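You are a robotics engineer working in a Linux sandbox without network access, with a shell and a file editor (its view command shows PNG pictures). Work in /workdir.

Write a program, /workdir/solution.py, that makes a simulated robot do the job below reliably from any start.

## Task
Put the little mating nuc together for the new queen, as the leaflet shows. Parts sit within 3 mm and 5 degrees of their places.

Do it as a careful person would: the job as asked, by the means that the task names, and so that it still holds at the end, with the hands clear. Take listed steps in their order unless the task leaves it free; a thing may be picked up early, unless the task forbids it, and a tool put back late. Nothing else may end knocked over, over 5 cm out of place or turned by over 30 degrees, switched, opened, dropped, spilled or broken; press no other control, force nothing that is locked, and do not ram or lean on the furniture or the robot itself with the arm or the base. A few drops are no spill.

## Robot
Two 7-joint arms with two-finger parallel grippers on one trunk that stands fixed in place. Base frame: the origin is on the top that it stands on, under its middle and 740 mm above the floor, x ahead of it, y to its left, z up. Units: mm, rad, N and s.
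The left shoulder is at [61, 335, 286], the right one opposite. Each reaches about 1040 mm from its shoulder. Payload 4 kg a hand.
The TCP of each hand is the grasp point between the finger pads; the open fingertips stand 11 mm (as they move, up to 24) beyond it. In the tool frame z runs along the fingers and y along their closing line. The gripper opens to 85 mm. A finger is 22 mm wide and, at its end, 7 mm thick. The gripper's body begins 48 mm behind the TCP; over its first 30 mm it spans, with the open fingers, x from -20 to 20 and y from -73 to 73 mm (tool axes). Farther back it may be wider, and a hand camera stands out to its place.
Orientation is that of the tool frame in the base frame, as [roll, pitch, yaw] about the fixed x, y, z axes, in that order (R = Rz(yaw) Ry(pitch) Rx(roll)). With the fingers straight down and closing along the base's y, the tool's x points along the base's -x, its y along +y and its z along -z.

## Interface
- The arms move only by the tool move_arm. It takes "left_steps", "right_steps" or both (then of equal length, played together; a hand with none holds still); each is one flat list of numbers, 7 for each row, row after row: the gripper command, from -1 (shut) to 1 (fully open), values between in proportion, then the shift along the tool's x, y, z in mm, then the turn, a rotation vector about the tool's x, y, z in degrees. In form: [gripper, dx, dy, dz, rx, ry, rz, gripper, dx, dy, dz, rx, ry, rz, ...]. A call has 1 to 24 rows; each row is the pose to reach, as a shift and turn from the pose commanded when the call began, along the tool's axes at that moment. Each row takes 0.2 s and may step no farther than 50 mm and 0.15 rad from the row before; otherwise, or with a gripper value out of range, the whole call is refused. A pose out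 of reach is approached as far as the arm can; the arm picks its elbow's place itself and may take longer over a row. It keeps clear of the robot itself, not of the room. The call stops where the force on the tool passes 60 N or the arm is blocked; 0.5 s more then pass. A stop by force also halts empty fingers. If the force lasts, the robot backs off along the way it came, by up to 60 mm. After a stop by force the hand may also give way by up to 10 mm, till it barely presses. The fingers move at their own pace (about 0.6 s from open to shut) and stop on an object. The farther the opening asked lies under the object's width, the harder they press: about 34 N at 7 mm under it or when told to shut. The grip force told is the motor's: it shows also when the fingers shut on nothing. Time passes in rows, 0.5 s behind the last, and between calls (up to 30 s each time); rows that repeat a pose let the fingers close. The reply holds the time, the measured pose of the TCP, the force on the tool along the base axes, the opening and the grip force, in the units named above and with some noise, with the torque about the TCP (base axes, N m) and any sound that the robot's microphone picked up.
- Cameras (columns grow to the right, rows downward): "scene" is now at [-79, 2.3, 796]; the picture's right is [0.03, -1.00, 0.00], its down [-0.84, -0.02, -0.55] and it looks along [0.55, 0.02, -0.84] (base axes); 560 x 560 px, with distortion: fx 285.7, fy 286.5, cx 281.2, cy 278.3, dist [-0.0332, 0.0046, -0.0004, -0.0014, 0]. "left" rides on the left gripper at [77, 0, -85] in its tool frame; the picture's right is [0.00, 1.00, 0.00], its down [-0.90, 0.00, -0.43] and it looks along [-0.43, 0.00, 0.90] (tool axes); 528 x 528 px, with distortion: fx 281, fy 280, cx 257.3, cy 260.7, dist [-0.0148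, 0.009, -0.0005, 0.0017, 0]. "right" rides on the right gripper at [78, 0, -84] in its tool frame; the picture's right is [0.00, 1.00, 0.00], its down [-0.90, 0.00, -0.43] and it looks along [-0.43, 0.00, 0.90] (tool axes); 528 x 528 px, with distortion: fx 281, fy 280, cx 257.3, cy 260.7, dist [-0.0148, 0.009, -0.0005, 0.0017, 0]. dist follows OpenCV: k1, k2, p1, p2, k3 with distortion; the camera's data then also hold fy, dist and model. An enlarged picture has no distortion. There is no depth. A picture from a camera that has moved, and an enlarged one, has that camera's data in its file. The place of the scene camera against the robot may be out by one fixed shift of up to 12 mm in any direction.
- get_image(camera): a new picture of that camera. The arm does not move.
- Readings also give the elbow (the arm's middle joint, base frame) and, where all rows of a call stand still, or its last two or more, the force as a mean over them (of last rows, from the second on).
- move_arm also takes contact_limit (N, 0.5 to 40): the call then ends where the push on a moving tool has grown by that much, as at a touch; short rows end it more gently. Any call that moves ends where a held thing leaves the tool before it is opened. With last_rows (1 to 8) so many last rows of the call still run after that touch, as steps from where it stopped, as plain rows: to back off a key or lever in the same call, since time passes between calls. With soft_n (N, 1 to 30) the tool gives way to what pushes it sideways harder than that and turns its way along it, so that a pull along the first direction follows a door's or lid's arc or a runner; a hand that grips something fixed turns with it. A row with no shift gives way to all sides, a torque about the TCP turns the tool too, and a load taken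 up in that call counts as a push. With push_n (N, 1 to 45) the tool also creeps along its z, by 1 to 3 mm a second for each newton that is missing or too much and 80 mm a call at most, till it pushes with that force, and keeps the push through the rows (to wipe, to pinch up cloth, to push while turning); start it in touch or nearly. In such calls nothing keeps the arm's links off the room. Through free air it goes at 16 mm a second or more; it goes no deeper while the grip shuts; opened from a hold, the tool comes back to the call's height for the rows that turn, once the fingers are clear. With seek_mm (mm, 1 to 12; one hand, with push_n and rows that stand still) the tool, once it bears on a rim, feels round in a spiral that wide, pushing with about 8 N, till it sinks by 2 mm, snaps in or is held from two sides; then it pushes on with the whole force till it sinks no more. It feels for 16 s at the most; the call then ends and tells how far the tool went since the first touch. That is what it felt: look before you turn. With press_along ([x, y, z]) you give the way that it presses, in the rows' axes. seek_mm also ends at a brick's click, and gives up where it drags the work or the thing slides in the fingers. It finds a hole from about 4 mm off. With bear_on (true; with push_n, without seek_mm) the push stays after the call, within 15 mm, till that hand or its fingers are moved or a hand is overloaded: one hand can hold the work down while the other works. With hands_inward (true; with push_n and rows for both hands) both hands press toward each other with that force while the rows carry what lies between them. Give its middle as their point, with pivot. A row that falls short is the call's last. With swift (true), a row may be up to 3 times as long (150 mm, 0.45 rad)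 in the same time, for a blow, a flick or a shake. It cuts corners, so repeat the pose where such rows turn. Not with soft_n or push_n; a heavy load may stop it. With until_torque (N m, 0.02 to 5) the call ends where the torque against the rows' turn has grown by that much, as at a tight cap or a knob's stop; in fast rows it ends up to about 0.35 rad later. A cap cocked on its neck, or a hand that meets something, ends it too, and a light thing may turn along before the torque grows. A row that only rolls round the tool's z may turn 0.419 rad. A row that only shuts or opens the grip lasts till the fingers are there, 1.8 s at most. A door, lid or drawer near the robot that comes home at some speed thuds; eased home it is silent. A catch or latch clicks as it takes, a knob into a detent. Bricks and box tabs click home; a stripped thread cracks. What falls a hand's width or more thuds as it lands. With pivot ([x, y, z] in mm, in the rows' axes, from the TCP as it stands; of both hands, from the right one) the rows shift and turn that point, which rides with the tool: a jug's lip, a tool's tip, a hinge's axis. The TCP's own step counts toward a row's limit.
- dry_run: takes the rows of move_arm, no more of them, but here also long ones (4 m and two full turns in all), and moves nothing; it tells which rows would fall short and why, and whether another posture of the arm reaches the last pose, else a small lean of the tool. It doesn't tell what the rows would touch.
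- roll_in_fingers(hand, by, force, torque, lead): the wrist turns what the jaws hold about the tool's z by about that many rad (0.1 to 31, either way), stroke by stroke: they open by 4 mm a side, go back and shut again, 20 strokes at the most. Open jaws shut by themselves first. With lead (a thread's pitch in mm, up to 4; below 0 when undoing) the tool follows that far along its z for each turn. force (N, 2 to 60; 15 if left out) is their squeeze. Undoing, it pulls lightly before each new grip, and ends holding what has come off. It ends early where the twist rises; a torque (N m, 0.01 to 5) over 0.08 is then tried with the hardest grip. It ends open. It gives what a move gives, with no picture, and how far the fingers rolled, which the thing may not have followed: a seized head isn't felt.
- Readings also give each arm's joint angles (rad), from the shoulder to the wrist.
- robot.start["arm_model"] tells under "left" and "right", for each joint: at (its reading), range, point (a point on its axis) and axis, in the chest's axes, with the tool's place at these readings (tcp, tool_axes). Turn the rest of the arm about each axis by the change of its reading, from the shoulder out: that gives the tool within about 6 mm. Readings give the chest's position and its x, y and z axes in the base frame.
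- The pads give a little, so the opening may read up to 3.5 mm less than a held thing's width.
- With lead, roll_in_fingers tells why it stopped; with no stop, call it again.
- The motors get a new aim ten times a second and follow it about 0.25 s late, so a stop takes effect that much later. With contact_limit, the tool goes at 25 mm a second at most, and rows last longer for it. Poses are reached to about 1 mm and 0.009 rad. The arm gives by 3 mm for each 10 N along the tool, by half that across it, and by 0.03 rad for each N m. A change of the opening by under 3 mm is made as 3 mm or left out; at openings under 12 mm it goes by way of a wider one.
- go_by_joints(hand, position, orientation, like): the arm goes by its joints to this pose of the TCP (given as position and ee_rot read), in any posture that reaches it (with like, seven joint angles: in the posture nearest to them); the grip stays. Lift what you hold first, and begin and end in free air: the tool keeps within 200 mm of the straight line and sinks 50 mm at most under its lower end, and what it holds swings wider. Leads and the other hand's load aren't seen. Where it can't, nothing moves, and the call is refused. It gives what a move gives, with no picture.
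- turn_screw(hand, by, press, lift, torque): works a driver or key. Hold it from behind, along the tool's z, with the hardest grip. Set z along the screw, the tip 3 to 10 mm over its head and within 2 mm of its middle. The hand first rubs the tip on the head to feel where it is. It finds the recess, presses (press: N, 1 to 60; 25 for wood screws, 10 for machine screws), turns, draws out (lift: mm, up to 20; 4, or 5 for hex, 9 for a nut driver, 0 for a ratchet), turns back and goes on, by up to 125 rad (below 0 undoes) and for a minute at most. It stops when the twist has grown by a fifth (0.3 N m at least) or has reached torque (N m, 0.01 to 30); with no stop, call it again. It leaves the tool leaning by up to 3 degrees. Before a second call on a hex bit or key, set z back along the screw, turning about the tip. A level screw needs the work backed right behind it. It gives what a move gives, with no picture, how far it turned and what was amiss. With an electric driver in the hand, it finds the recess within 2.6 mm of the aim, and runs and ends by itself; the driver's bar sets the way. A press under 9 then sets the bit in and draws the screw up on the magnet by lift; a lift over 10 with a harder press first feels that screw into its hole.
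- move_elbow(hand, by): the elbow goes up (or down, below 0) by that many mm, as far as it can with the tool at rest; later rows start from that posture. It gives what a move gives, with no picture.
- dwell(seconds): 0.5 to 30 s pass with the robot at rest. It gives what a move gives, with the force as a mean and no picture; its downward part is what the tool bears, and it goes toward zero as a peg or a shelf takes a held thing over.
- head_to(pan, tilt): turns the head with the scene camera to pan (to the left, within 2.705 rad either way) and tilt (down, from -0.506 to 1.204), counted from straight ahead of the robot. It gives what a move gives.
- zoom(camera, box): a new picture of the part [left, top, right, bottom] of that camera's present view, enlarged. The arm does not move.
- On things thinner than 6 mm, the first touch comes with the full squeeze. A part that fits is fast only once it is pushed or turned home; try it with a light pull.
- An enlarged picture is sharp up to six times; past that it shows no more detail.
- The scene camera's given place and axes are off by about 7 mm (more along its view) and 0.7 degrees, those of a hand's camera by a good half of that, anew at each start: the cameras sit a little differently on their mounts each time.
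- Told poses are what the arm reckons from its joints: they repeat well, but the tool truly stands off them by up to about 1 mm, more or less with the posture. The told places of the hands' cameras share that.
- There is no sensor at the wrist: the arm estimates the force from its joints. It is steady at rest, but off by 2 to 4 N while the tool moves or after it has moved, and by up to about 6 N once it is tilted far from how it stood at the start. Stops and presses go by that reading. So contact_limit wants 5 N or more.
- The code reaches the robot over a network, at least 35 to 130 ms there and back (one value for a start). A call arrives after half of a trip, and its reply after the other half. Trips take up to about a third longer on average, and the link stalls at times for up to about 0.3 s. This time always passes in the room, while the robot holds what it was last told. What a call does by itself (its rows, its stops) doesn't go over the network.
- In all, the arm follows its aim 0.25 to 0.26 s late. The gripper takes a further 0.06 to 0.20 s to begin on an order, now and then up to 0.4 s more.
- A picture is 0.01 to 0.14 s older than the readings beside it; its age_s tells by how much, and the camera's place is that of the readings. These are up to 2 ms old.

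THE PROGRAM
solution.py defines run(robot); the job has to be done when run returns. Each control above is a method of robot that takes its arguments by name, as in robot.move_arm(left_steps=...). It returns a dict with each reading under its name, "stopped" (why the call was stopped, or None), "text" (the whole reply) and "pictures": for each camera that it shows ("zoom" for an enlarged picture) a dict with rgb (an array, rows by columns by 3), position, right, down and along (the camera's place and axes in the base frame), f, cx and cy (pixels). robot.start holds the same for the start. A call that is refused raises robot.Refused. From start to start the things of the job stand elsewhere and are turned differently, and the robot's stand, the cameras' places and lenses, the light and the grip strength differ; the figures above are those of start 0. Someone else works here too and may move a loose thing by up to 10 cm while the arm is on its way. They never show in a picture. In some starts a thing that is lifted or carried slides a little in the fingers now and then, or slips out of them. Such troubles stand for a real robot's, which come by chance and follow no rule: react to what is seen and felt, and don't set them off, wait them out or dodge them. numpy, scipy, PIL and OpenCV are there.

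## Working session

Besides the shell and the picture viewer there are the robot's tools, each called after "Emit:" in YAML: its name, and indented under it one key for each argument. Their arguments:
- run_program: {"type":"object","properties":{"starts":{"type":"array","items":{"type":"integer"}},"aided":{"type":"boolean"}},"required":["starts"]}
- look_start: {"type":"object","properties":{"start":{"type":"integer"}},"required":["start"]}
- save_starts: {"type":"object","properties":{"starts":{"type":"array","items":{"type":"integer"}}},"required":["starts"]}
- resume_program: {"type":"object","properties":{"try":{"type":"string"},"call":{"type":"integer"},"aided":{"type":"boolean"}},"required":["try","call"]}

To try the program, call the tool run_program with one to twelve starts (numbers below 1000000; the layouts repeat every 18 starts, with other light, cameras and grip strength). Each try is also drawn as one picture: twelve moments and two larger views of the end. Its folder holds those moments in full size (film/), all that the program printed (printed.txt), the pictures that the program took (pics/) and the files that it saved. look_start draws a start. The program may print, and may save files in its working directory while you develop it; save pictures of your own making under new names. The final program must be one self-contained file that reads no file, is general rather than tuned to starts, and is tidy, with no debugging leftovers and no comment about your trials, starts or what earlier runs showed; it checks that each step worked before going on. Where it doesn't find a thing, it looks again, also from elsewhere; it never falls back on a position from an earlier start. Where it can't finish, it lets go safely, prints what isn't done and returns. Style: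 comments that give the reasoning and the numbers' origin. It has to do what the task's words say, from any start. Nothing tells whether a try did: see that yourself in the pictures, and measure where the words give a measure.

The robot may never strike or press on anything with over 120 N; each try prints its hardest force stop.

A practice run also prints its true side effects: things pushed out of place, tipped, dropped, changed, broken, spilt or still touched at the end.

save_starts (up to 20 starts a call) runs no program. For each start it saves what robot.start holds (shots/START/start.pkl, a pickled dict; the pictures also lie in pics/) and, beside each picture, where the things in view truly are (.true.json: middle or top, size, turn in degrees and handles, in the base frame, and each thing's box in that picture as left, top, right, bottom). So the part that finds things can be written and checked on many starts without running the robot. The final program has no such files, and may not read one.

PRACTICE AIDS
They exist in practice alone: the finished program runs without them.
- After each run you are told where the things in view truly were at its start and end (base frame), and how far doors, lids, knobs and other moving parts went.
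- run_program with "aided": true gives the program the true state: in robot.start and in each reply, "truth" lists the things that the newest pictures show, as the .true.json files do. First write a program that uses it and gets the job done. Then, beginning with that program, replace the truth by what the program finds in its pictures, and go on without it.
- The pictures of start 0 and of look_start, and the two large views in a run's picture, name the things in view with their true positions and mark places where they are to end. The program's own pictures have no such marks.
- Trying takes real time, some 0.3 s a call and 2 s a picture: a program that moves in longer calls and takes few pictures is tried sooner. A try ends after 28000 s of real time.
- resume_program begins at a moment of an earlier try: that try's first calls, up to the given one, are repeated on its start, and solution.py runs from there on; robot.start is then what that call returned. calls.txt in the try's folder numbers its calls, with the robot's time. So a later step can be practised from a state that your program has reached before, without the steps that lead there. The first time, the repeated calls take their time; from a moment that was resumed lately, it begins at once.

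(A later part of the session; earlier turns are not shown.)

View /workdir/runs/002_start1/pics/000_scene.png

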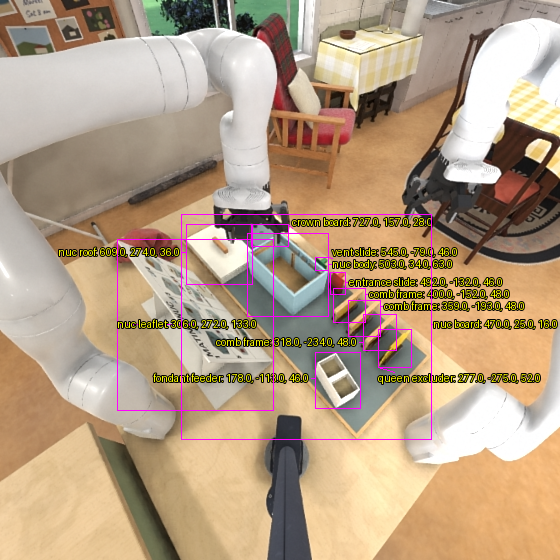

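```bash
cd /workdir; cat > tab.py <<'E'
import json,glob,pickle
import collections
T=collections.defaultdict(list)
for s in range(18):
    seen={}
    for c in ['scene','left','right']:
        for t in json.load(open(f'shots/{s}/pics/000_{c}.true.json'))['things']:
            seen[(t['name'],tuple(t['centre']))]=t
    for k,t in seen.items(): T[t['name']].append((s,t))
for n,l in T.items():
    print(n)
    for s,t in l: print('  ',s,t['centre'],t['size'],t['yaw'],t['tilt'],t['foot_top_z'],{k:v for k,v in t.items() if k not in('name','centre','size','yaw','tilt','foot_top_z','box')})
for s in range(18):
    d=pickle.load(open(f'shots/{s}/start.pkl','rb'))
    print(s,d['left_position'],d['right_position'],d['head pan, tilt'],d['pictures']['scene']['position'],d['pictures']['scene']['f'],d['pictures']['left']['f'],d['pictures']['left']['rgb'].shape)
E
python3 tab.py
```

```text
nuc body
   0 [438.0, 57.0, 63.0] [216.0, 144.0, 107.0] 45.0 0 [9.0, 116.0] {}
   1 [503.0, 34.0, 63.0] [216.0, 144.0, 107.0] 45.0 0 [9.0, 116.0] {}
   2 [421.0, 95.0, 63.0] [216.0, 144.0, 107.0] 56.0 0 [9.0, 116.0] {}
   3 [386.0, -45.0, 63.0] [216.0, 144.0, 107.0] 157.0 0 [9.0, 116.0] {}
   4 [442.0, 76.0, 63.0] [216.0, 144.0, 107.0] 45.0 0 [9.0, 116.0] {}
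   5 [438.0, 57.0, 63.0] [216.0, 144.0, 107.0] 45.0 0 [9.0, 116.0] {}
   6 [450.0, 55.0, 63.0] [216.0, 144.0, 107.0] 47.0 0 [9.0, 116.0] {}
   7 [419.0, 0.0, 63.0] [216.0, 144.0, 107.0] 90.0 0 [9.0, 116.0] {}
   8 [438.0, 57.0, 63.0] [216.0, 144.0, 107.0] 45.0 0 [9.0, 116.0] {}
   9 [419.0, 100.0, 63.0] [216.0, 144.0, 107.0] 90.0 0 [9.0, 116.0] {}
   10 [438.0, 57.0, 63.0] [216.0, 144.0, 107.0] 45.0 0 [9.0, 116.0] {}
   11 [411.0, 34.0, 63.0] [216.0, 144.0, 107.0] -54.0 0 [9.0, 116.0] {}
   12 [423.0, 66.0, 63.0] [216.0, 144.0, 107.0] -178.0 0 [9.0, 116.0] {}
   13 [419.0, 88.0, 63.0] [216.0, 144.0, 107.0] 48.0 0 [9.0, 116.0] {}
   14 [423.0, 82.0, 63.0] [216.0, 144.0, 107.0] 79.0 0 [9.0, 116.0] {}
   15 [461.0, 59.0, 63.0] [216.0, 144.0, 107.0] -148.0 0 [9.0, 116.0] {}
   16 [438.0, 65.0, 63.0] [216.0, 144.0, 107.0] -176.0 0 [9.0, 116.0] {}
   17 [391.0, 3.0, 63.0] [216.0, 144.0, 107.0] -104.0 0 [9.0, 116.0] {}
queen excluder
   0 [277.0, -275.0, 52.0] [12.0, 106.0, 85.0] 45.0 2 [9.0, 94.0] {}
   1 [277.0, -275.0, 52.0] [12.0, 106.0, 85.0] 45.0 2 [9.0, 94.0] {}
   2 [277.0, -275.0, 52.0] [12.0, 106.0, 85.0] 45.0 2 [9.0, 94.0] {}
   3 [699.0, -218.0, 52.0] [12.0, 106.0, 85.0] 135.0 2 [9.0, 94.0] {}
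   4 [283.0, -257.0, 52.0] [12.0, 106.0, 85.0] 45.0 2 [9.0, 94.0] {}
   5 [277.0, -275.0, 52.0] [12.0, 106.0, 85.0] 45.0 2 [9.0, 94.0] {}
   6 [303.0, -283.0, 52.0] [12.0, 106.0, 85.0] 47.0 2 [9.0, 94.0] {}
   7 [540.0, -348.0, 52.0] [12.0, 106.0, 85.0] 90.0 2 [9.0, 94.0] {}
   8 [277.0, -275.0, 52.0] [12.0, 106.0, 85.0] 45.0 2 [9.0, 94.0] {}
   9 [540.0, -248.0, 52.0] [12.0, 106.0, 85.0] 90.0 2 [9.0, 94.0] {}
   10 [277.0, -275.0, 52.0] [12.0, 106.0, 85.0] 45.0 2 [9.0, 94.0] {}
   11 [277.0, -275.0, 52.0] [12.0, 106.0, 85.0] 45.0 2 [9.0, 94.0] {}
   12 [551.0, -243.0, 52.0] [12.0, 106.0, 85.0] 91.0 2 [9.0, 94.0] {}
   13 [289.0, -264.0, 52.0] [12.0, 106.0, 85.0] 46.0 2 [9.0, 94.0] {}
   14 [544.0, -240.0, 52.0] [12.0, 106.0, 85.0] 91.0 2 [9.0, 94.0] {}
   15 [277.0, -275.0, 52.0] [12.0, 106.0, 85.0] 45.0 2 [9.0, 94.0] {}
   16 [540.0, -248.0, 52.0] [12.0, 106.0, 85.0] 90.0 2 [9.0, 94.0] {}
   17 [540.0, -348.0, 52.0] [12.0, 106.0, 85.0] 90.0 2 [9.0, 94.0] {}
fondant feeder
   0 [211.0, -114.0, 46.0] [56.0, 104.0, 74.0] 69.0 0 [9.0, 83.0] {}
   1 [178.0, -113.0, 46.0] [56.0, 104.0, 74.0] -58.0 0 [9.0, 83.0] {}
   2 [211.0, -122.0, 46.0] [56.0, 104.0, 74.0] -136.0 0 [9.0, 83.0] {}
   3 [517.0, -254.0, 46.0] [56.0, 104.0, 74.0] -25.0 0 [9.0, 83.0] {}
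   4 [189.0, -154.0, 46.0] [56.0, 104.0, 74.0] 100.0 0 [9.0, 83.0] {}
   5 [139.0, -83.0, 46.0] [56.0, 104.0, 74.0] 38.0 0 [9.0, 83.0] {}
   6 [186.0, -152.0, 46.0] [56.0, 104.0, 74.0] 33.0 0 [9.0, 83.0] {}
   7 [379.0, -372.0, 46.0] [56.0, 104.0, 74.0] -117.0 0 [9.0, 83.0] {}
   8 [166.0, -129.0, 46.0] [56.0, 104.0, 74.0] -53.0 0 [9.0, 83.0] {}
   9 [374.0, -213.0, 46.0] [56.0, 104.0, 74.0] -172.0 0 [9.0, 83.0] {}
   10 [167.0, -34.0, 44.0] [56.0, 104.0, 74.0] 49.0 9 [0.0, 89.0] {}
   11 [160.0, -81.0, 46.0] [56.0, 104.0, 74.0] 13.0 0 [9.0, 83.0] {}
   12 [387.0, -212.0, 46.0] [56.0, 104.0, 74.0] -113.0 0 [9.0, 83.0] {}
   13 [146.0, -56.0, 44.0] [56.0, 104.0, 74.0] -50.0 15 [-1.0, 89.0] {}
   14 [404.0, -141.0, 46.0] [56.0, 104.0, 74.0] 92.0 0 [9.0, 83.0] {}
   15 [179.0, -71.0, 46.0] [56.0, 104.0, 74.0] 36.0 0 [9.0, 83.0] {}
   16 [408.0, -266.0, 46.0] [56.0, 104.0, 74.0] 52.0 0 [9.0, 83.0] {}
   17 [400.0, -306.0, 46.0] [56.0, 104.0, 74.0] 119.0 0 [9.0, 83.0] {}
comb frame
   0 [400.0, -152.0, 48.0] [12.0, 120.0, 78.0] 45.0 0 [9.0, 87.0] {}
   0 [359.0, -193.0, 48.0] [12.0, 120.0, 78.0] 45.0 0 [9.0, 87.0] {}
   0 [317.0, -234.0, 48.0] [12.0, 120.0, 78.0] 45.0 0 [9.0, 87.0] {}
   1 [400.0, -152.0, 48.0] [12.0, 120.0, 78.0] 45.0 0 [9.0, 87.0] {}
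   1 [359.0, -193.0, 48.0] [12.0, 120.0, 78.0] 45.0 0 [9.0, 87.0] {}
   1 [318.0, -234.0, 48.0] [12.0, 120.0, 78.0] 45.0 0 [9.0, 87.0] {}
   2 [400.0, -152.0, 48.0] [12.0, 120.0, 78.0] 45.0 0 [9.0, 87.0] {}
   2 [359.0, -193.0, 48.0] [12.0, 120.0, 78.0] 45.0 0 [9.0, 87.0] {}
   2 [317.0, -234.0, 48.0] [12.0, 120.0, 78.0] 45.0 0 [9.0, 87.0] {}
   3 [576.0, -95.0, 48.0] [12.0, 120.0, 78.0] 135.0 0 [9.0, 87.0] {}
   3 [617.0, -136.0, 48.0] [12.0, 120.0, 78.0] 135.0 0 [9.0, 87.0] {}
   3 [658.0, -177.0, 48.0] [12.0, 120.0, 78.0] 135.0 0 [9.0, 87.0] {}
   4 [405.0, -134.0, 48.0] [12.0, 120.0, 78.0] 45.0 0 [9.0, 87.0] {}
   4 [364.0, -175.0, 48.0] [12.0, 120.0, 78.0] 45.0 0 [9.0, 87.0] {}
   4 [323.0, -216.0, 48.0] [12.0, 120.0, 78.0] 45.0 0 [9.0, 87.0] {}
   5 [400.0, -152.0, 48.0] [12.0, 120.0, 78.0] 45.0 0 [9.0, 87.0] {}
   5 [359.0, -193.0, 48.0] [12.0, 120.0, 78.0] 45.0 0 [9.0, 87.0] {}
   5 [317.0, -234.0, 48.0] [12.0, 120.0, 78.0] 45.0 0 [9.0, 87.0] {}
   6 [421.0, -156.0, 48.0] [12.0, 120.0, 78.0] 47.0 0 [9.0, 87.0] {}
   6 [382.0, -198.0, 48.0] [12.0, 120.0, 78.0] 47.0 0 [9.0, 87.0] {}
   6 [342.0, -241.0, 48.0] [12.0, 120.0, 78.0] 47.0 0 [9.0, 87.0] {}
   7 [540.0, -175.0, 48.0] [12.0, 120.0, 78.0] 90.0 0 [9.0, 87.0] {}
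   7 [540.0, -233.0, 48.0] [12.0, 120.0, 78.0] 90.0 0 [9.0, 87.0] {}
   7 [540.0, -291.0, 48.0] [12.0, 120.0, 78.0] 90.0 0 [9.0, 87.0] {}
   8 [400.0, -152.0, 48.0] [12.0, 120.0, 78.0] 45.0 0 [9.0, 87.0] {}
   8 [359.0, -193.0, 48.0] [12.0, 120.0, 78.0] 45.0 0 [9.0, 87.0] {}
   8 [317.0, -234.0, 48.0] [12.0, 120.0, 78.0] 45.0 0 [9.0, 87.0] {}
   9 [540.0, -75.0, 48.0] [12.0, 120.0, 78.0] 90.0 0 [9.0, 87.0] {}
   9 [540.0, -133.0, 48.0] [12.0, 120.0, 78.0] 90.0 0 [9.0, 87.0] {}
   9 [540.0, -191.0, 48.0] [12.0, 120.0, 78.0] 90.0 0 [9.0, 87.0] {}
   10 [400.0, -152.0, 48.0] [12.0, 120.0, 78.0] 45.0 0 [9.0, 87.0] {}
   10 [359.0, -193.0, 48.0] [12.0, 120.0, 78.0] 45.0 0 [9.0, 87.0] {}
   10 [318.0, -234.0, 48.0] [12.0, 120.0, 78.0] 45.0 0 [9.0, 87.0] {}
   11 [400.0, -152.0, 48.0] [12.0, 120.0, 78.0] 45.0 0 [9.0, 87.0] {}
   11 [359.0, -193.0, 48.0] [12.0, 120.0, 78.0] 45.0 0 [9.0, 87.0] {}
   11 [317.0, -234.0, 48.0] [12.0, 120.0, 78.0] 45.0 0 [9.0, 87.0] {}
   12 [547.0, -69.0, 48.0] [12.0, 120.0, 78.0] 91.0 0 [9.0, 87.0] {}
   12 [549.0, -127.0, 48.0] [12.0, 120.0, 78.0] 91.0 0 [9.0, 87.0] {}
   12 [550.0, -185.0, 48.0] [12.0, 120.0, 78.0] 91.0 0 [9.0, 87.0] {}
   13 [409.0, -139.0, 48.0] [12.0, 120.0, 78.0] 46.0 0 [9.0, 87.0] {}
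   13 [369.0, -181.0, 48.0] [12.0, 120.0, 78.0] 46.0 0 [9.0, 87.0] {}
   13 [329.0, -223.0, 48.0] [12.0, 120.0, 78.0] 46.0 0 [9.0, 87.0] {}
   14 [540.0, -67.0, 48.0] [12.0, 120.0, 78.0] 91.0 0 [9.0, 87.0] {}
   14 [541.0, -125.0, 48.0] [12.0, 120.0, 78.0] 91.0 0 [9.0, 87.0] {}
   14 [543.0, -183.0, 48.0] [12.0, 120.0, 78.0] 91.0 0 [9.0, 87.0] {}
   15 [400.0, -152.0, 48.0] [12.0, 120.0, 78.0] 45.0 0 [9.0, 87.0] {}
   15 [359.0, -193.0, 48.0] [12.0, 120.0, 78.0] 45.0 0 [9.0, 87.0] {}
   15 [317.0, -234.0, 48.0] [12.0, 120.0, 78.0] 45.0 0 [9.0, 87.0] {}
   16 [540.0, -75.0, 48.0] [12.0, 120.0, 78.0] 90.0 0 [9.0, 87.0] {}
   16 [540.0, -133.0, 48.0] [12.0, 120.0, 78.0] 90.0 0 [9.0, 87.0] {}
   16 [540.0, -191.0, 48.0] [12.0, 120.0, 78.0] 90.0 0 [9.0, 87.0] {}
   17 [540.0, -175.0, 48.0] [12.0, 120.0, 78.0] 90.0 0 [9.0, 87.0] {}
   17 [540.0, -233.0, 48.0] [12.0, 120.0, 78.0] 90.0 0 [9.0, 87.0] {}
   17 [540.0, -291.0, 48.0] [12.0, 120.0, 78.0] 90.0 0 [9.0, 87.0] {}
entrance slide
   0 [525.0, -157.0, 7.0] [48.0, 24.0, 74.0] 33.0 79 [-12.0, 26.0] {}
   1 [492.0, -132.0, 46.0] [48.0, 24.0, 74.0] 45.0 2 [8.0, 83.0] {}
   2 [329.0, -67.0, 12.0] [48.0, 24.0, 74.0] 145.0 70 [-11.0, 36.0] {}
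   3 [579.0, 22.0, 13.0] [48.0, 24.0, 74.0] 84.0 88 [-9.0, 35.0] {}
   4 [426.0, -241.0, 7.0] [48.0, 24.0, 74.0] 12.0 79 [-12.0, 26.0] {}
   5 [346.0, -344.0, 7.0] [48.0, 24.0, 74.0] 112.0 79 [-12.0, 26.0] {}
   6 [339.0, -89.0, 12.0] [48.0, 24.0, 74.0] 23.0 70 [-11.0, 36.0] {}
   7 [591.0, -95.0, 46.0] [48.0, 24.0, 74.0] 90.0 2 [8.0, 83.0] {}
   8 [484.0, -188.0, 7.0] [48.0, 24.0, 74.0] 103.0 79 [-12.0, 26.0] {}
   9 [424.0, -85.0, 12.0] [48.0, 24.0, 74.0] -71.0 70 [-11.0, 36.0] {}
   10 [327.0, -106.0, 12.0] [48.0, 24.0, 74.0] -49.0 70 [-11.0, 36.0] {}
   11 [585.0, -76.0, 16.0] [48.0, 24.0, 74.0] 59.0 97 [0.0, 33.0] {}
   12 [438.0, -96.0, 12.0] [48.0, 24.0, 74.0] 153.0 70 [-11.0, 36.0] {}
   13 [594.0, -38.0, 21.0] [48.0, 24.0, 74.0] 104.0 89 [7.0, 35.0] {}
   14 [633.0, -66.0, 9.0] [48.0, 24.0, 74.0] -137.0 62 [-19.0, 36.0] {}
   15 [505.0, -171.0, 12.0] [48.0, 24.0, 74.0] -48.0 71 [-19.0, 42.0] {}
   16 [618.0, 138.0, 13.0] [48.0, 24.0, 74.0] 138.0 89 [-9.0, 35.0] {}
   17 [607.0, -115.0, 17.0] [48.0, 24.0, 74.0] 106.0 97 [-3.0, 38.0] {}
vent slide
   0 [540.0, -24.0, 13.0] [48.0, 24.0, 74.0] -34.0 71 [-11.0, 38.0] {}
   1 [545.0, -79.0, 46.0] [48.0, 24.0, 74.0] 45.0 2 [8.0, 83.0] {}
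   2 [503.0, -47.0, 17.0] [48.0, 24.0, 74.0] 159.0 76 [-11.0, 44.0] {}
   3 [503.0, 51.0, 46.0] [48.0, 24.0, 74.0] 135.0 2 [8.0, 83.0] {}
   4 [512.0, -21.0, 12.0] [48.0, 24.0, 74.0] -10.0 70 [-11.0, 36.0] {}
   5 [503.0, -33.0, 18.0] [48.0, 24.0, 74.0] 51.0 84 [3.0, 34.0] {}
   6 [489.0, -63.0, 15.0] [48.0, 24.0, 74.0] 6.0 74 [-11.0, 42.0] {}
   7 [546.0, 10.0, 22.0] [48.0, 24.0, 74.0] -19.0 90 [-4.0, 48.0] {}
   8 [498.0, -64.0, 20.0] [48.0, 24.0, 74.0] 165.0 89 [8.0, 33.0] {}
   9 [538.0, 108.0, 12.0] [48.0, 24.0, 74.0] 2.0 70 [-11.0, 36.0] {}
   10 [545.0, -79.0, 46.0] [48.0, 24.0, 74.0] 45.0 2 [8.0, 83.0] {}
   11 [534.0, 97.0, 12.0] [48.0, 24.0, 74.0] 89.0 70 [-11.0, 36.0] {}
   12 [432.0, 194.0, 12.0] [48.0, 24.0, 74.0] -82.0 70 [-11.0, 36.0] {}
   13 [509.0, -38.0, 21.0] [48.0, 24.0, 74.0] -175.0 89 [8.0, 33.0] {}
   14 [588.0, 89.0, 46.0] [48.0, 24.0, 74.0] 91.0 2 [8.0, 83.0] {}
   15 [545.0, -79.0, 46.0] [48.0, 24.0, 74.0] 45.0 2 [8.0, 83.0] {}
   16 [445.0, 204.0, 12.0] [48.0, 24.0, 74.0] 120.0 70 [-11.0, 36.0] {}
   17 [525.0, -9.0, 12.0] [48.0, 24.0, 74.0] 147.0 70 [-11.0, 36.0] {}
crown board
   0 [727.0, 157.0, 28.0] [200.0, 120.0, 17.0] 45.0 0 [19.0, 36.0] {}
   1 [727.0, 157.0, 28.0] [200.0, 120.0, 17.0] 45.0 0 [19.0, 36.0] {}
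   2 [727.0, 157.0, 28.0] [200.0, 120.0, 17.0] 45.0 0 [19.0, 36.0] {}
   3 [267.0, 232.0, 28.0] [200.0, 120.0, 17.0] 135.0 0 [19.0, 36.0] {}
   4 [730.0, 177.0, 28.0] [200.0, 120.0, 17.0] 45.0 0 [19.0, 36.0] {}
   5 [727.0, 157.0, 28.0] [200.0, 120.0, 17.0] 45.0 0 [19.0, 36.0] {}
   6 [735.0, 167.0, 28.0] [200.0, 120.0, 17.0] 47.0 0 [19.0, 36.0] {}
   7 [553.0, 275.0, 28.0] [200.0, 120.0, 17.0] 90.0 0 [19.0, 36.0] {}
   8 [727.0, 157.0, 28.0] [200.0, 120.0, 17.0] 45.0 0 [19.0, 36.0] {}
   9 [553.0, 375.0, 28.0] [200.0, 120.0, 17.0] 90.0 0 [19.0, 36.0] {}
   10 [727.0, 157.0, 28.0] [200.0, 120.0, 17.0] 45.0 0 [19.0, 36.0] {}
   11 [727.0, 157.0, 28.0] [200.0, 120.0, 17.0] 45.0 0 [19.0, 36.0] {}
   12 [551.0, 381.0, 28.0] [200.0, 120.0, 17.0] 91.0 0 [19.0, 36.0] {}
   13 [731.0, 176.0, 28.0] [200.0, 120.0, 17.0] 46.0 0 [19.0, 36.0] {}
   14 [544.0, 383.0, 28.0] [200.0, 120.0, 17.0] 91.0 0 [19.0, 36.0] {}
   15 [727.0, 157.0, 28.0] [200.0, 120.0, 17.0] 45.0 0 [19.0, 36.0] {}
   16 [553.0, 375.0, 28.0] [200.0, 120.0, 17.0] 90.0 0 [19.0, 36.0] {}
   17 [553.0, 275.0, 28.0] [200.0, 120.0, 17.0] 90.0 0 [19.0, 36.0] {}
cell plug
   0 [590.0, -25.0, 28.0] [24.0, 24.0, 33.0] 45.0 0 [11.0, 44.0] {}
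   1 [590.0, -25.0, 28.0] [24.0, 24.0, 33.0] 45.0 0 [11.0, 44.0] {}
   2 [564.0, 7.0, 19.0] [24.0, 24.0, 33.0] 46.0 72 [-1.0, 40.0] {}
   3 [449.0, 96.0, 28.0] [24.0, 24.0, 33.0] 135.0 0 [11.0, 44.0] {}
   4 [560.0, 18.0, 26.0] [24.0, 24.0, 33.0] -86.0 0 [9.0, 42.0] {}
   5 [590.0, -25.0, 28.0] [24.0, 24.0, 33.0] 45.0 0 [11.0, 44.0] {}
   6 [544.0, -46.0, 26.0] [24.0, 24.0, 33.0] -27.0 0 [9.0, 42.0] {}
   7 [530.0, 97.0, 26.0] [24.0, 24.0, 33.0] -128.0 0 [9.0, 42.0] {}
   8 [537.0, -6.0, 26.0] [24.0, 24.0, 33.0] 170.0 0 [9.0, 42.0] {}
   9 [520.0, 168.0, 26.0] [24.0, 24.0, 33.0] -38.0 0 [9.0, 42.0] {}
   10 [549.0, 1.0, 26.0] [24.0, 24.0, 33.0] -12.0 0 [9.0, 42.0] {}
   11 [590.0, -25.0, 28.0] [24.0, 24.0, 33.0] 45.0 0 [11.0, 44.0] {}
   12 [564.0, 171.0, 26.0] [24.0, 24.0, 33.0] -74.0 0 [9.0, 42.0] {}
   13 [567.0, 1.0, 26.0] [24.0, 24.0, 33.0] -47.0 0 [9.0, 42.0] {}
   14 [546.0, 87.0, 26.0] [24.0, 24.0, 33.0] -19.0 0 [9.0, 42.0] {}
   15 [590.0, -25.0, 28.0] [24.0, 24.0, 33.0] 45.0 0 [11.0, 44.0] {}
   16 [529.0, 182.0, 26.0] [24.0, 24.0, 33.0] 126.0 0 [9.0, 42.0] {}
   17 [585.0, 50.0, 28.0] [24.0, 24.0, 33.0] 90.0 0 [11.0, 44.0] {}
feed hole cork
   0 [639.0, 23.0, 33.0] [34.0, 34.0, 22.0] 45.0 0 [22.0, 44.0] {}
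   1 [639.0, 23.0, 33.0] [34.0, 34.0, 22.0] 45.0 0 [22.0, 44.0] {}
   2 [639.0, 23.0, 33.0] [34.0, 34.0, 22.0] 45.0 0 [22.0, 44.0] {}
   3 [401.0, 144.0, 33.0] [34.0, 34.0, 22.0] 135.0 0 [22.0, 44.0] {}
   4 [643.0, 43.0, 33.0] [34.0, 34.0, 22.0] 45.0 0 [22.0, 44.0] {}
   5 [639.0, 23.0, 33.0] [34.0, 34.0, 22.0] 45.0 0 [22.0, 44.0] {}
   6 [652.0, 29.0, 33.0] [34.0, 34.0, 22.0] 47.0 0 [22.0, 44.0] {}
   7 [585.0, 118.0, 33.0] [34.0, 34.0, 22.0] 90.0 0 [22.0, 44.0] {}
   8 [639.0, 23.0, 33.0] [34.0, 34.0, 22.0] 45.0 0 [22.0, 44.0] {}
   9 [585.0, 218.0, 33.0] [34.0, 34.0, 22.0] 90.0 0 [22.0, 44.0] {}
   10 [639.0, 23.0, 33.0] [34.0, 34.0, 22.0] 45.0 0 [22.0, 44.0] {}
   11 [639.0, 23.0, 33.0] [34.0, 34.0, 22.0] 45.0 0 [22.0, 44.0] {}
   12 [586.0, 224.0, 33.0] [34.0, 34.0, 22.0] 91.0 0 [22.0, 44.0] {}
   13 [645.0, 41.0, 33.0] [34.0, 34.0, 22.0] 46.0 0 [22.0, 44.0] {}
   14 [579.0, 227.0, 33.0] [34.0, 34.0, 22.0] 91.0 0 [22.0, 44.0] {}
   15 [639.0, 23.0, 33.0] [34.0, 34.0, 22.0] 45.0 0 [22.0, 44.0] {}
   16 [585.0, 218.0, 33.0] [34.0, 34.0, 22.0] 90.0 0 [22.0, 44.0] {}
   17 [585.0, 118.0, 33.0] [34.0, 34.0, 22.0] 90.0 0 [22.0, 44.0] {}
nuc roof
   0 [637.0, 296.0, 36.0] [230.0, 150.0, 53.0] 41.0 0 [9.0, 62.0] {}
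   1 [609.0, 274.0, 36.0] [230.0, 150.0, 53.0] 45.0 0 [9.0, 62.0] {}
   2 [610.0, 274.0, 36.0] [230.0, 150.0, 53.0] 45.0 0 [9.0, 62.0] {}
   3 [150.0, 115.0, 36.0] [230.0, 150.0, 53.0] 135.0 0 [9.0, 62.0] {}
   4 [612.0, 294.0, 36.0] [230.0, 150.0, 53.0] 45.0 0 [9.0, 62.0] {}
   5 [610.0, 274.0, 36.0] [230.0, 150.0, 53.0] 45.0 0 [9.0, 62.0] {}
   6 [668.0, 324.0, 36.0] [230.0, 150.0, 53.0] -128.0 0 [9.0, 62.0] {}
   7 [387.0, 275.0, 36.0] [230.0, 150.0, 53.0] 90.0 0 [9.0, 62.0] {}
   8 [610.0, 274.0, 36.0] [230.0, 150.0, 53.0] 45.0 0 [9.0, 62.0] {}
   9 [395.0, 382.0, 36.0] [230.0, 150.0, 53.0] 93.0 0 [9.0, 62.0] {}
   10 [609.0, 274.0, 36.0] [230.0, 150.0, 53.0] 45.0 0 [9.0, 62.0] {}
   11 [610.0, 274.0, 36.0] [230.0, 150.0, 53.0] 45.0 0 [9.0, 62.0] {}
   12 [385.0, 377.0, 36.0] [230.0, 150.0, 53.0] 91.0 0 [9.0, 62.0] {}
   13 [612.0, 291.0, 36.0] [230.0, 150.0, 53.0] 46.0 0 [9.0, 62.0] {}
   14 [378.0, 380.0, 36.0] [230.0, 150.0, 53.0] 91.0 0 [9.0, 62.0] {}
   15 [610.0, 274.0, 36.0] [230.0, 150.0, 53.0] 45.0 0 [9.0, 62.0] {}
   16 [387.0, 375.0, 36.0] [230.0, 150.0, 53.0] 90.0 0 [9.0, 62.0] {}
   17 [387.0, 275.0, 36.0] [230.0, 150.0, 53.0] 90.0 0 [9.0, 62.0] {}
nuc board
   0 [470.0, 25.0, 16.0] [860.0, 320.0, 31.0] 45.0 0 [0.0, 31.0] {}
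   1 [470.0, 25.0, 16.0] [860.0, 320.0, 31.0] 45.0 0 [0.0, 31.0] {}
   2 [470.0, 25.0, 16.0] [860.0, 320.0, 31.0] 45.0 0 [0.0, 31.0] {}
   3 [400.0, -25.0, 16.0] [860.0, 320.0, 31.0] 135.0 0 [0.0, 31.0] {}
   4 [474.0, 43.0, 16.0] [860.0, 320.0, 31.0] 45.0 0 [0.0, 31.0] {}
   5 [470.0, 25.0, 16.0] [860.0, 320.0, 31.0] 45.0 0 [0.0, 31.0] {}
   6 [484.0, 24.0, 16.0] [860.0, 320.0, 31.0] 47.0 0 [0.0, 31.0] {}
   7 [465.0, 0.0, 16.0] [860.0, 320.0, 31.0] 90.0 0 [0.0, 31.0] {}
   8 [470.0, 25.0, 16.0] [860.0, 320.0, 31.0] 45.0 0 [0.0, 31.0] {}
   9 [465.0, 100.0, 16.0] [860.0, 320.0, 31.0] 90.0 0 [0.0, 31.0] {}
   10 [470.0, 25.0, 16.0] [860.0, 320.0, 31.0] 45.0 0 [0.0, 31.0] {}
   11 [470.0, 25.0, 16.0] [860.0, 320.0, 31.0] 45.0 0 [0.0, 31.0] {}
   12 [469.0, 104.0, 16.0] [860.0, 320.0, 31.0] 91.0 0 [0.0, 31.0] {}
   13 [477.0, 39.0, 16.0] [860.0, 320.0, 31.0] 46.0 0 [0.0, 31.0] {}
   14 [462.0, 106.0, 16.0] [860.0, 320.0, 31.0] 91.0 0 [0.0, 31.0] {}
   15 [470.0, 25.0, 16.0] [860.0, 320.0, 31.0] 45.0 0 [0.0, 31.0] {}
   16 [465.0, 100.0, 16.0] [860.0, 320.0, 31.0] 90.0 0 [0.0, 31.0] {}
   17 [465.0, 0.0, 16.0] [860.0, 320.0, 31.0] 90.0 0 [0.0, 31.0] {}
nuc leaflet
   0 [279.0, 272.0, 133.0] [420.0, 193.0, 265.0] 37.0 0 [0.0, 265.0] {}
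   1 [306.0, 272.0, 133.0] [420.0, 193.0, 265.0] 46.0 0 [0.0, 265.0] {}
   2 [233.0, 257.0, 133.0] [420.0, 193.0, 265.0] 43.0 0 [0.0, 265.0] {}
   3 [196.0, -228.0, 133.0] [420.0, 193.0, 265.0] 136.0 0 [0.0, 265.0] {}
   4 [223.0, 230.0, 133.0] [420.0, 193.0, 265.0] 51.0 0 [0.0, 265.0] {}
   5 [267.0, 280.0, 133.0] [420.0, 193.0, 265.0] 52.0 0 [0.0, 265.0] {}
   6 [217.0, 205.0, 133.0] [420.0, 193.0, 265.0] 40.0 0 [0.0, 265.0] {}
   7 [163.0, -47.0, 133.0] [420.0, 193.0, 265.0] 88.0 0 [0.0, 265.0] {}
   8 [196.0, 209.0, 133.0] [420.0, 193.0, 265.0] 38.0 0 [0.0, 265.0] {}
   9 [178.0, 19.0, 133.0] [420.0, 193.0, 265.0] 86.0 0 [0.0, 265.0] {}
   10 [281.0, 246.0, 133.0] [420.0, 193.0, 265.0] 45.0 0 [0.0, 265.0] {}
   11 [293.0, 302.0, 133.0] [420.0, 193.0, 265.0] 52.0 0 [0.0, 265.0] {}
   12 [169.0, 58.0, 133.0] [420.0, 193.0, 265.0] 91.0 0 [0.0, 265.0] {}
   13 [256.0, 244.0, 133.0] [420.0, 193.0, 265.0] 42.0 0 [0.0, 265.0] {}
   14 [178.0, 24.0, 133.0] [420.0, 193.0, 265.0] 90.0 0 [0.0, 265.0] {}
   15 [284.0, 284.0, 133.0] [420.0, 193.0, 265.0] 38.0 0 [0.0, 265.0] {}
   16 [170.0, -2.0, 133.0] [420.0, 193.0, 265.0] 94.0 0 [0.0, 265.0] {}
   17 [158.0, -35.0, 133.0] [420.0, 193.0, 265.0] 90.0 0 [0.0, 265.0] {}
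0 [449.0, 98.7, 312.9] [499.0, -334.9, 312.4] [0.03, 0.995] [-79.    2.3 796. ] 285.7 281.0 (528, 528, 3)
1 [362.4, 101.2, 351.5] [462.8, -286.2, 356.4] [0.084, 0.93] [-74.5   7.1 801.3] 291.4 281.0 (528, 528, 3)
2 [433.9, 150.2, 348.2] [498.7, -335.6, 244.4] [0.136, 0.874] [-71.   12.2 806.3] 232.8 281.0 (528, 528, 3)
3 [422.4, 181.8, 311.2] [335.5, -171.2, 381.9] [0.122, 1.054] [-84.4   9.2 791.4] 241.2 281.0 (528, 528, 3)
4 [444.8, 116.3, 324.3] [498.8, -335.3, 324.5] [-0.026, 1.044] [-83.1  -2.  792.1] 292.0 281.0 (528, 528, 3)
5 [442.0, 127.3, 306.7] [499.1, -335.2, 307.0] [-0.07, 1.131] [-90.6  -4.8 785.8] 265.7 281.0 (528, 528, 3)
6 [432.5, 155.8, 350.3] [346.3, -147.3, 383.1] [0.023, 1.002] [-79.6   1.8 795.5] 254.8 281.0 (528, 528, 3)
7 [426.5, 171.6, 365.2] [426.2, -171.7, 321.5] [-0.061, 1.025] [-81.6  -4.8 793.6] 265.8 281.0 (528, 528, 3)
8 [435.2, 148.2, 316.8] [498.9, -336.1, 317.2] [0.0, 1.061] [-8.440e+01  1.000e-01  7.909e+02] 283.6 281.0 (528, 528, 3)
9 [420.4, 186.1, 312.3] [448.0, -103.1, 324.4] [0.143, 0.874] [-71.   12.8 806.4] 270.5 281.0 (528, 528, 3)
10 [440.7, 131.1, 288.1] [473.2, -268.2, 296.4] [0.003, 0.946] [-7.530e+01  3.000e-01  8.001e+02] 293.4 281.0 (528, 528, 3)
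11 [363.0, 98.8, 381.6] [398.9, -228.5, 362.4] [-0.124, 1.159] [-93.5  -8.3 783.9] 239.7 281.0 (528, 528, 3)
12 [419.0, 187.0, 315.8] [437.3, -142.8, 332.6] [0.23, 0.969] [-79.2  18.9 798.2] 231.9 281.0 (528, 528, 3)
13 [438.4, 138.7, 289.9] [359.0, -112.0, 391.8] [0.03, 1.026] [-81.6   2.2 793.5] 279.1 281.0 (528, 528, 3)
14 [425.8, 171.6, 331.8] [363.4, -99.1, 367.9] [0.223, 1.056] [-85.9  16.9 791.2] 309.6 281.0 (528, 528, 3)
15 [437.2, 143.4, 334.2] [499.2, -335.8, 334.5] [0.003, 1.084] [-8.640e+01  2.000e-01  7.891e+02] 249.0 281.0 (528, 528, 3)
16 [407.4, 212.1, 361.7] [364.3, -92.6, 360.3] [0.134, 0.789] [-65.5  12.9 814.2] 278.6 281.0 (528, 528, 3)
17 [428.0, 166.9, 344.0] [404.6, -219.2, 373.5] [0.028, 0.965] [-76.7   2.3 798.5] 267.8 281.0 (528, 528, 3)
```

```bash
cd /workdir; python3 -c "
from PIL import Image
import numpy as np
W=Image.new('RGB',(6*330,3*300))
for s in range(18):
    im=Image.open(f'shots/{s}/pics/000_scene.png').crop((110,160,440,460))
    W.paste(im,((s%6)*330,(s//6)*300))
W.save('m.png')
"
```

```text
(no output)
```

View /workdir/m.png

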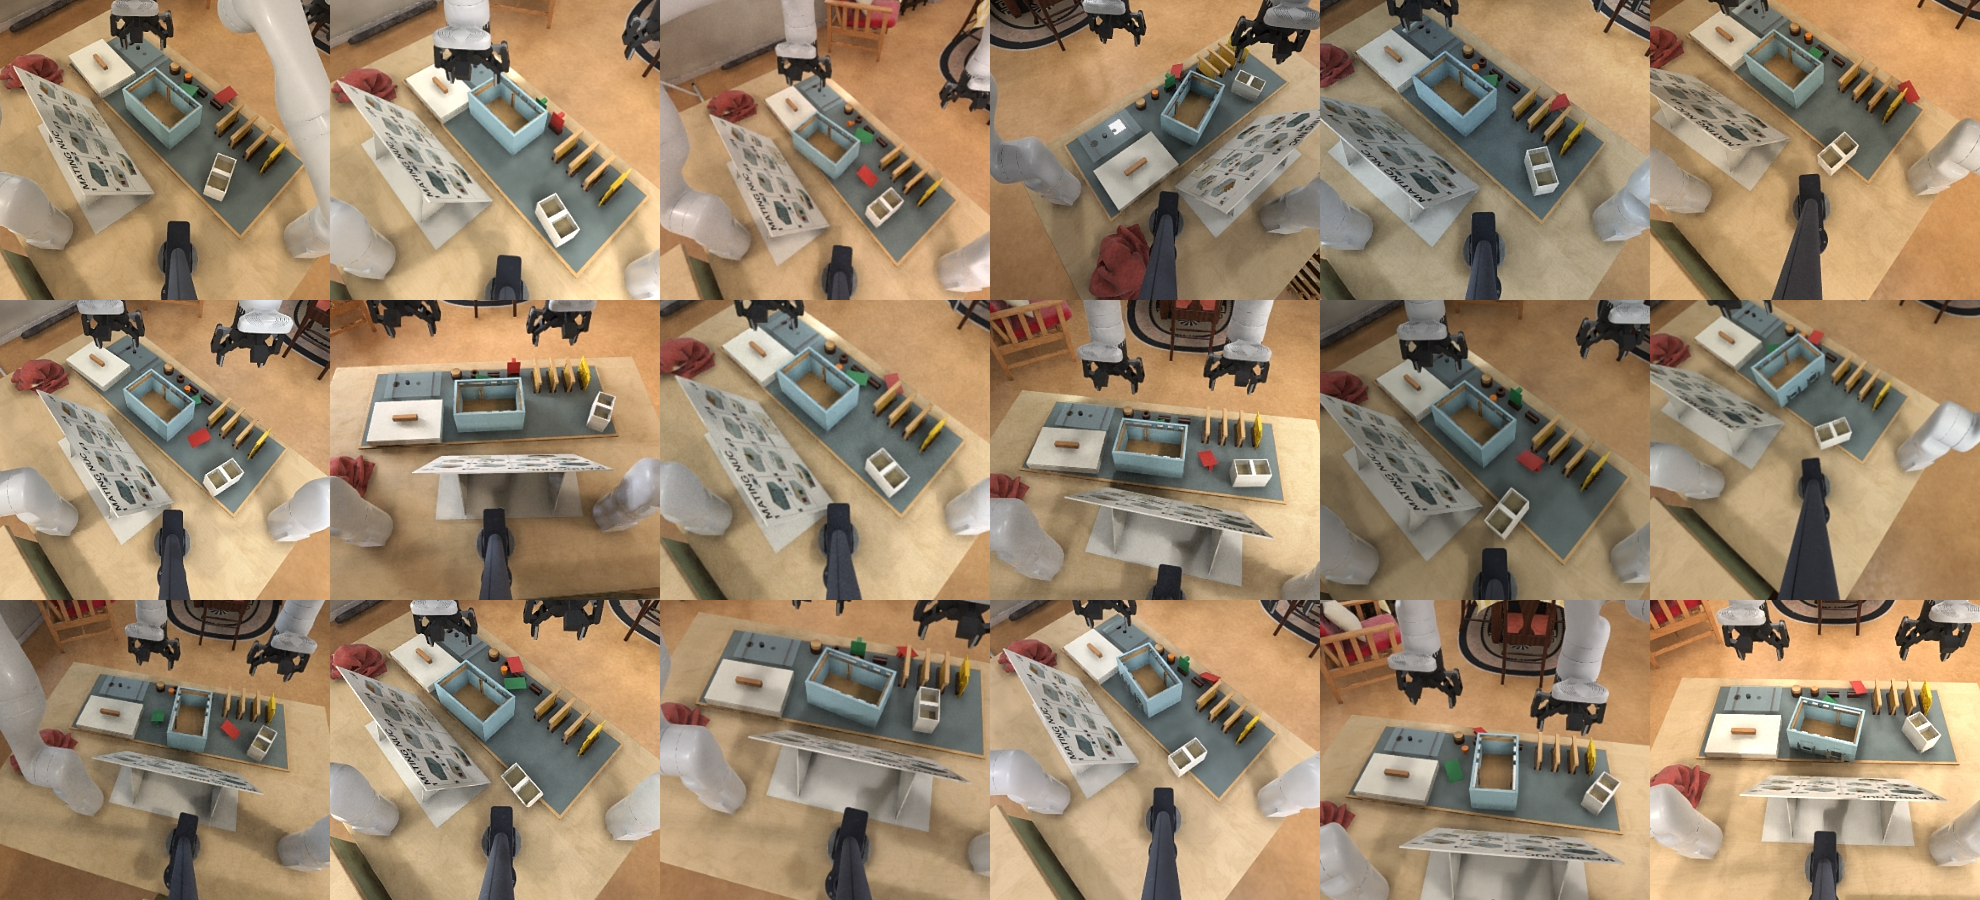

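```bash
cd /workdir; cat > lib0.py <<'E'
import numpy as np, cv2, json, pickle, time
from scipy.spatial.transform import Rotation as Rot
def Rof(rpy): return Rot.from_euler('xyz',rpy).as_matrix()
def rpyof(R): return Rot.from_matrix(R).as_euler('xyz')
def Rz(a): return Rot.from_rotvec([0,0,np.radians(a)]).as_matrix()
def Ry(a): return Rot.from_rotvec([0,np.radians(a),0]).as_matrix()
def Rx(a): return Rot.from_rotvec([np.radians(a),0,0]).as_matrix()
DOWN=np.diag([-1.,1,-1])
class Bot:
    def __init__(s,robot):
        s.r=robot; s.last=robot.start; s.grip={'left':1.,'right':1.}; s.n=0
    def pose(s,h): return np.array(s.last[h+'_position']),Rof(s.last[h+'_ee_rot'])
    def go(s,h,p,R,grip=None,step=40,rstep=0.13,**kw):
        if grip is not None: s.grip[h]=grip
        for it in range(6):
            p0,R0=s.pose(h)
            d=R0.T@(np.array(p)-p0); rv=Rot.from_matrix(R0.T@R).as_rotvec()
            n=max(1,int(np.ceil(max(np.linalg.norm(d)/step,np.linalg.norm(rv)/rstep))))
            rows=[]
            for i in range(1,min(n,24)+1): rows+=[s.grip[h],*(d*i/n),*np.degrees(rv*i/n)]
            s.last=s.r.move_arm(**{h+'_steps':[float(x) for x in rows]},**kw)
            if s.last['stopped']: print('stopped',s.last['stopped']); break
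            if n<=24: break
        return s.last
    def save(s,pic,name):
        cv2.imwrite(name+'.png',pic['rgb'][:,:,::-1]); pickle.dump(pic,open(name+'.pkl','wb'))
    def pic(s,cam,name=None):
        r=s.r.get_image(camera=cam); p=r['pictures'][cam]
        if name: s.save(p,name)
        return p
    def zoom(s,cam,box,name=None):
        r=s.r.zoom(camera=cam,box=box); p=r['pictures']['zoom']
        if name: s.save(p,name)
        return p
E
cat lib0.py > solution.py; cat >> solution.py <<'E'
def run(robot):
    b=Bot(robot)
    R=Rz(127)@DOWN@Ry(-25)
    print(R@np.array([-.43,0,.9]))
    cam=np.array([430,70,340])
    p=cam-R@np.array([77,0,-85])
    r=b.go('left',p,R)
    print(r['text'], r.keys(), r['pictures'].keys())
    b.pic('left','a')
    for i in range(3):
        for j in range(3):
            z=b.zoom('left',[i*165,j*130,i*165+198,j*130+198],f'z{i}{j}')
    print({k:v for k,v in z.items() if k!='rgb'},z['rgb'].shape)
E
```

```text
(no output)
```

Emit:
run_program:
  starts: [0]

```text
start 0: the program ran to its end; ended at 5 s after 11 calls; force stops 0; side effects: none; picture: runs/003_start0/film.png
truly, at the start (base frame, mm): nuc body middle [438.0, 57.0, 63.0], turned 45.0 degrees; queen excluder middle [277.0, -275.0, 52.0], turned 45.0 degrees; fondant feeder middle [211.0, -114.0, 46.0], turned 69.0 degrees; comb frame middle [400.0, -152.0, 48.0], turned 45.0 degrees; comb frame middle [359.0, -193.0, 48.0], turned 45.0 degrees; comb frame middle [317.0, -234.0, 48.0], turned 45.0 degrees; entrance slide middle [525.0, -157.0, 7.0], turned 33.0 degrees; vent slide middle [540.0, -24.0, 13.0], turned -34.0 degrees; crown board middle [727.0, 157.0, 28.0], turned 45.0 degrees; cell plug middle [590.0, -25.0, 28.0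], turned 45.0 degrees; feed hole cork middle [639.0, 23.0, 33.0], turned 45.0 degrees; nuc roof middle [637.0, 296.0, 36.0], turned 41.0 degrees; nuc board middle [470.0, 25.0, 16.0], turned 45.0 degrees; nuc leaflet middle [279.0, 272.0, 133.0], turned 37.0 degrees
truly, at the end (base frame, mm): nuc body middle [438.0, 57.0, 63.0], turned 45.0 degrees; queen excluder middle [277.0, -275.0, 52.0], turned 45.0 degrees; fondant feeder middle [211.0, -114.0, 46.0], turned 69.0 degrees; comb frame middle [400.0, -152.0, 48.0], turned 45.0 degrees; comb frame middle [359.0, -193.0, 48.0], turned 45.0 degrees; comb frame middle [317.0, -234.0, 48.0], turned 45.0 degrees; entrance slide middle [525.0, -157.0, 7.0], turned 33.0 degrees; vent slide middle [540.0, -24.0, 13.0], turned -34.0 degrees; crown board middle [727.0, 157.0, 28.0], turned 45.0 degrees; cell plug middle [590.0, -25.0, 28.0], turned 45.0 degrees; feed hole cork middle [639.0, 23.0, 33.0], turned 45.0 degrees; nuc roof middle [637.0, 296.0, 36.0], turned 41.0 degrees; nuc leaflet middle [279.0, 272.0, 133.0], turned 37.0 degrees; nuc board middle [470.0, 25.0, 16.0], turned 45.0 degrees
[-0.46343896  0.61500428 -0.63395116]
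clock: 4.2
left_position: [366.0, 154.2, 295.8]
left_ee_rot: [-3.138, 0.433, -0.92]
left_force: [1.6, -2.2, 1.0]
left_torque: [0.13, 0.27, -0.12]
left_opening: 85.1
left_finger_force: 0.1
left_joint angles: [0.611, 0.428, -0.024, 1.44, 0.133, 1.689, 0.274]
left_elbow: [206.0, 234.0, 668.9]
right_position: [499.0, -334.9, 312.4]
right_ee_rot: [-3.141, 0.0, -3.14]
right_force: [0.2, -0.1, 0.2]
right_torque: [0.01, 0.03, 0.0]
right_opening: 85.1
right_finger_force: 0.1
right_joint angles: [-2.417, -0.892, -1.344, 1.431, -0.904, 1.834, -2.26]
right_elbow: [301.1, -102.9, 545.0]
left joints allow a turn about the tool's z of: [3.491, -4.363]
chest position: [0.1, -0.1, 285.7]
chest axes: [[1.0, 0.0, 0.0], [0.0, 1.0, 0.0], [0.0, 0.0, 1.0]]
head pan, tilt: [0.03, 0.995] dict_keys(['stopped', 'text', 'clock', 'left_position', 'left_ee_rot', 'left_force', 'left_torque', 'left_opening', 'left_finger_force', 'left_joint angles', 'left_elbow', 'right_position', 'right_ee_rot', 'right_force', 'right_torque', 'right_opening', 'right_finger_force', 'right_joint angles', 'right_elbow', "left joints allow a turn about the tool's z of", 'chest position', 'chest axes', 'head pan, tilt', 'pictures']) dict_keys([])
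{'position': array([429.9,  69.7, 341.3]), 'right': array([-0.7985, -0.602 , -0.0027]), 'down': array([-0.3875,  0.5106,  0.7676]), 'along': array([-0.4607,  0.6139, -0.641 ]), 'f': 742.4, 'cx': -190.0, 'cy': 1.7, 'age_s': 0.028} (528, 528, 3)
```

```bash
cd /workdir; ls -R runs/003_start0 | head -70; cat runs/003_start0/calls.txt
```

```text
runs/003_start0:
a.pkl
a.png
calls.txt
film
film.png
pics
printed.txt
solution.py
z00.pkl
z00.png
z01.pkl
z01.png
z02.pkl
z02.png
z10.pkl
z10.png
z11.pkl
z11.png
z12.pkl
z12.png
z20.pkl
z20.png
z21.pkl
z21.png
z22.pkl
z22.png

runs/003_start0/film:
00_0s.png
01_0s.png
02_0s.png
03_5s.png
04_5s.png
05_5s.png
06_5s.png
07_5s.png
08_5s.png
09_5s.png
10_5s.png
11_5s.png

runs/003_start0/pics:
000_left.json
000_left.png
000_right.json
000_right.png
000_scene.json
000_scene.png
002_left.json
002_left.png
003_zoom.json
003_zoom.png
004_zoom.json
004_zoom.png
005_zoom.json
005_zoom.png
006_zoom.json
006_zoom.png
007_zoom.json
007_zoom.png
008_zoom.json
008_zoom.png
009_zoom.json
009_zoom.png
011_zoom.json
011_zoom.png
012_zoom.json
012_zoom.png
1 4.2 s move_arm
2 4.3 s get_image
3 4.4 s zoom
4 4.5 s zoom
5 4.6 s zoom
6 4.7 s zoom
7 4.8 s zoom
8 4.9 s zoom
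9 5.0 s zoom
10 5.1 s zoom
11 5.2 s zoom
```

View /workdir/runs/003_start0/a.png

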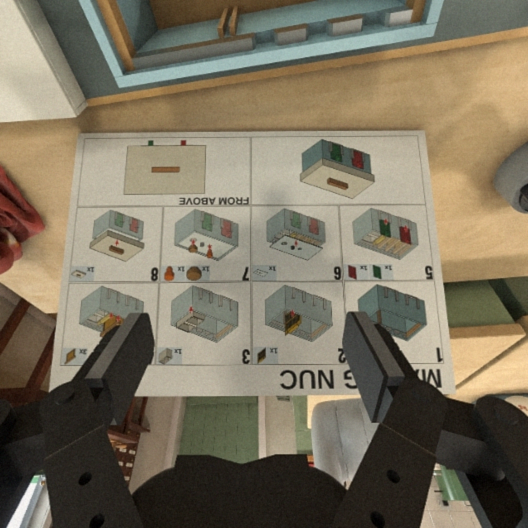

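```bash
cd /workdir; cat lib0.py > solution.py; cat >> solution.py <<'E'
def proj(p,X):
    d=np.array(X)-p['position']; z=d@p['along']
    return np.array([p['cx']+p['f']*(d@p['right'])/z,p['cy']+p['f']*(d@p['down'])/z])
def run(robot):
    b=Bot(robot)
    R=Rz(127)@DOWN@Ry(-48)
    cam=np.array([410,100,300])
    p=cam-R@np.array([77,0,-85])
    r=b.go('left',p,R)
    b.pic('left','a')
    k=0
    for j in range(3):
        for i in range(5):
            z=b.zoom('left',[i*100,j*100,i*100+128,j*100+128],f'z{j}{i}')
E
```

```text
(no output)
```

Emit:
run_program:
  starts: [0]

```text
start 0: the program ran to its end; ended at 6 s after 17 calls; force stops 0; side effects: none; picture: runs/004_start0/film.png
truly, at the start (base frame, mm): nuc body middle [438.0, 57.0, 63.0], turned 45.0 degrees; queen excluder middle [277.0, -275.0, 52.0], turned 45.0 degrees; fondant feeder middle [211.0, -114.0, 46.0], turned 69.0 degrees; comb frame middle [400.0, -152.0, 48.0], turned 45.0 degrees; comb frame middle [359.0, -193.0, 48.0], turned 45.0 degrees; comb frame middle [317.0, -234.0, 48.0], turned 45.0 degrees; entrance slide middle [525.0, -157.0, 7.0], turned 33.0 degrees; vent slide middle [540.0, -24.0, 13.0], turned -34.0 degrees; crown board middle [727.0, 157.0, 28.0], turned 45.0 degrees; cell plug middle [590.0, -25.0, 28.0], turned 45.0 degrees; feed hole cork middle [639.0, 23.0, 33.0], turned 45.0 degrees; nuc roof middle [637.0, 296.0, 36.0], turned 41.0 degrees; nuc board middle [470.0, 25.0, 16.0], turned 45.0 degrees; nuc leaflet middle [279.0, 272.0, 133.0], turned 37.0 degrees
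truly, at the end (base frame, mm): nuc body middle [438.0, 57.0, 63.0], turned 45.0 degrees; queen excluder middle [277.0, -275.0, 52.0], turned 45.0 degrees; fondant feeder middle [211.0, -114.0, 46.0], turned 69.0 degrees; comb frame middle [400.0, -152.0, 48.0], turned 45.0 degrees; comb frame middle [359.0, -193.0, 48.0], turned 45.0 degrees; comb frame middle [317.0, -234.0, 48.0], turned 45.0 degrees; entrance slide middle [525.0, -157.0, 7.0], turned 33.0 degrees; vent slide middle [540.0, -24.0, 13.0], turned -34.0 degrees; crown board middle [727.0, 157.0, 28.0], turned 45.0 degrees; cell plug middle [590.0, -25.0, 28.0], turned 45.0 degrees; feed hole cork middle [639.0, 23.0, 33.0], turned 45.0 degrees; nuc roof middle [637.0, 296.0, 36.0], turned 41.0 degrees; nuc leaflet middle [279.0, 272.0, 133.0], turned 37.0 degrees; nuc board middle [470.0, 25.0, 16.0], turned 45.0 degrees
```

```bash
cd /workdir; cat > mos.py <<'E'
import pickle,cv2,numpy as np,glob
d='runs/004_start0/'
a=pickle.load(open(d+'a.pkl','rb'))
S=4.125
W=np.zeros((int(328*S)+5,int(528*S)+5,3),np.uint8)
for j in range(3):
    for i in range(5):
        z=pickle.load(open(d+f'z{j}{i}.pkl','rb'))
        x0=int(round(a['cx']*S-z['cx'])); y0=int(round(a['cy']*S-z['cy']))
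        x0=max(x0,0);y0=max(y0,0)
        h=min(528,W.shape[0]-y0);w=min(528,W.shape[1]-x0)
        W[y0:y0+h,x0:x0+w]=z['rgb'][:h,:w]
cv2.imwrite('m.png',W[::-1,::-1,::-1])
E
python3 mos.py
```

```text
(no output)
```

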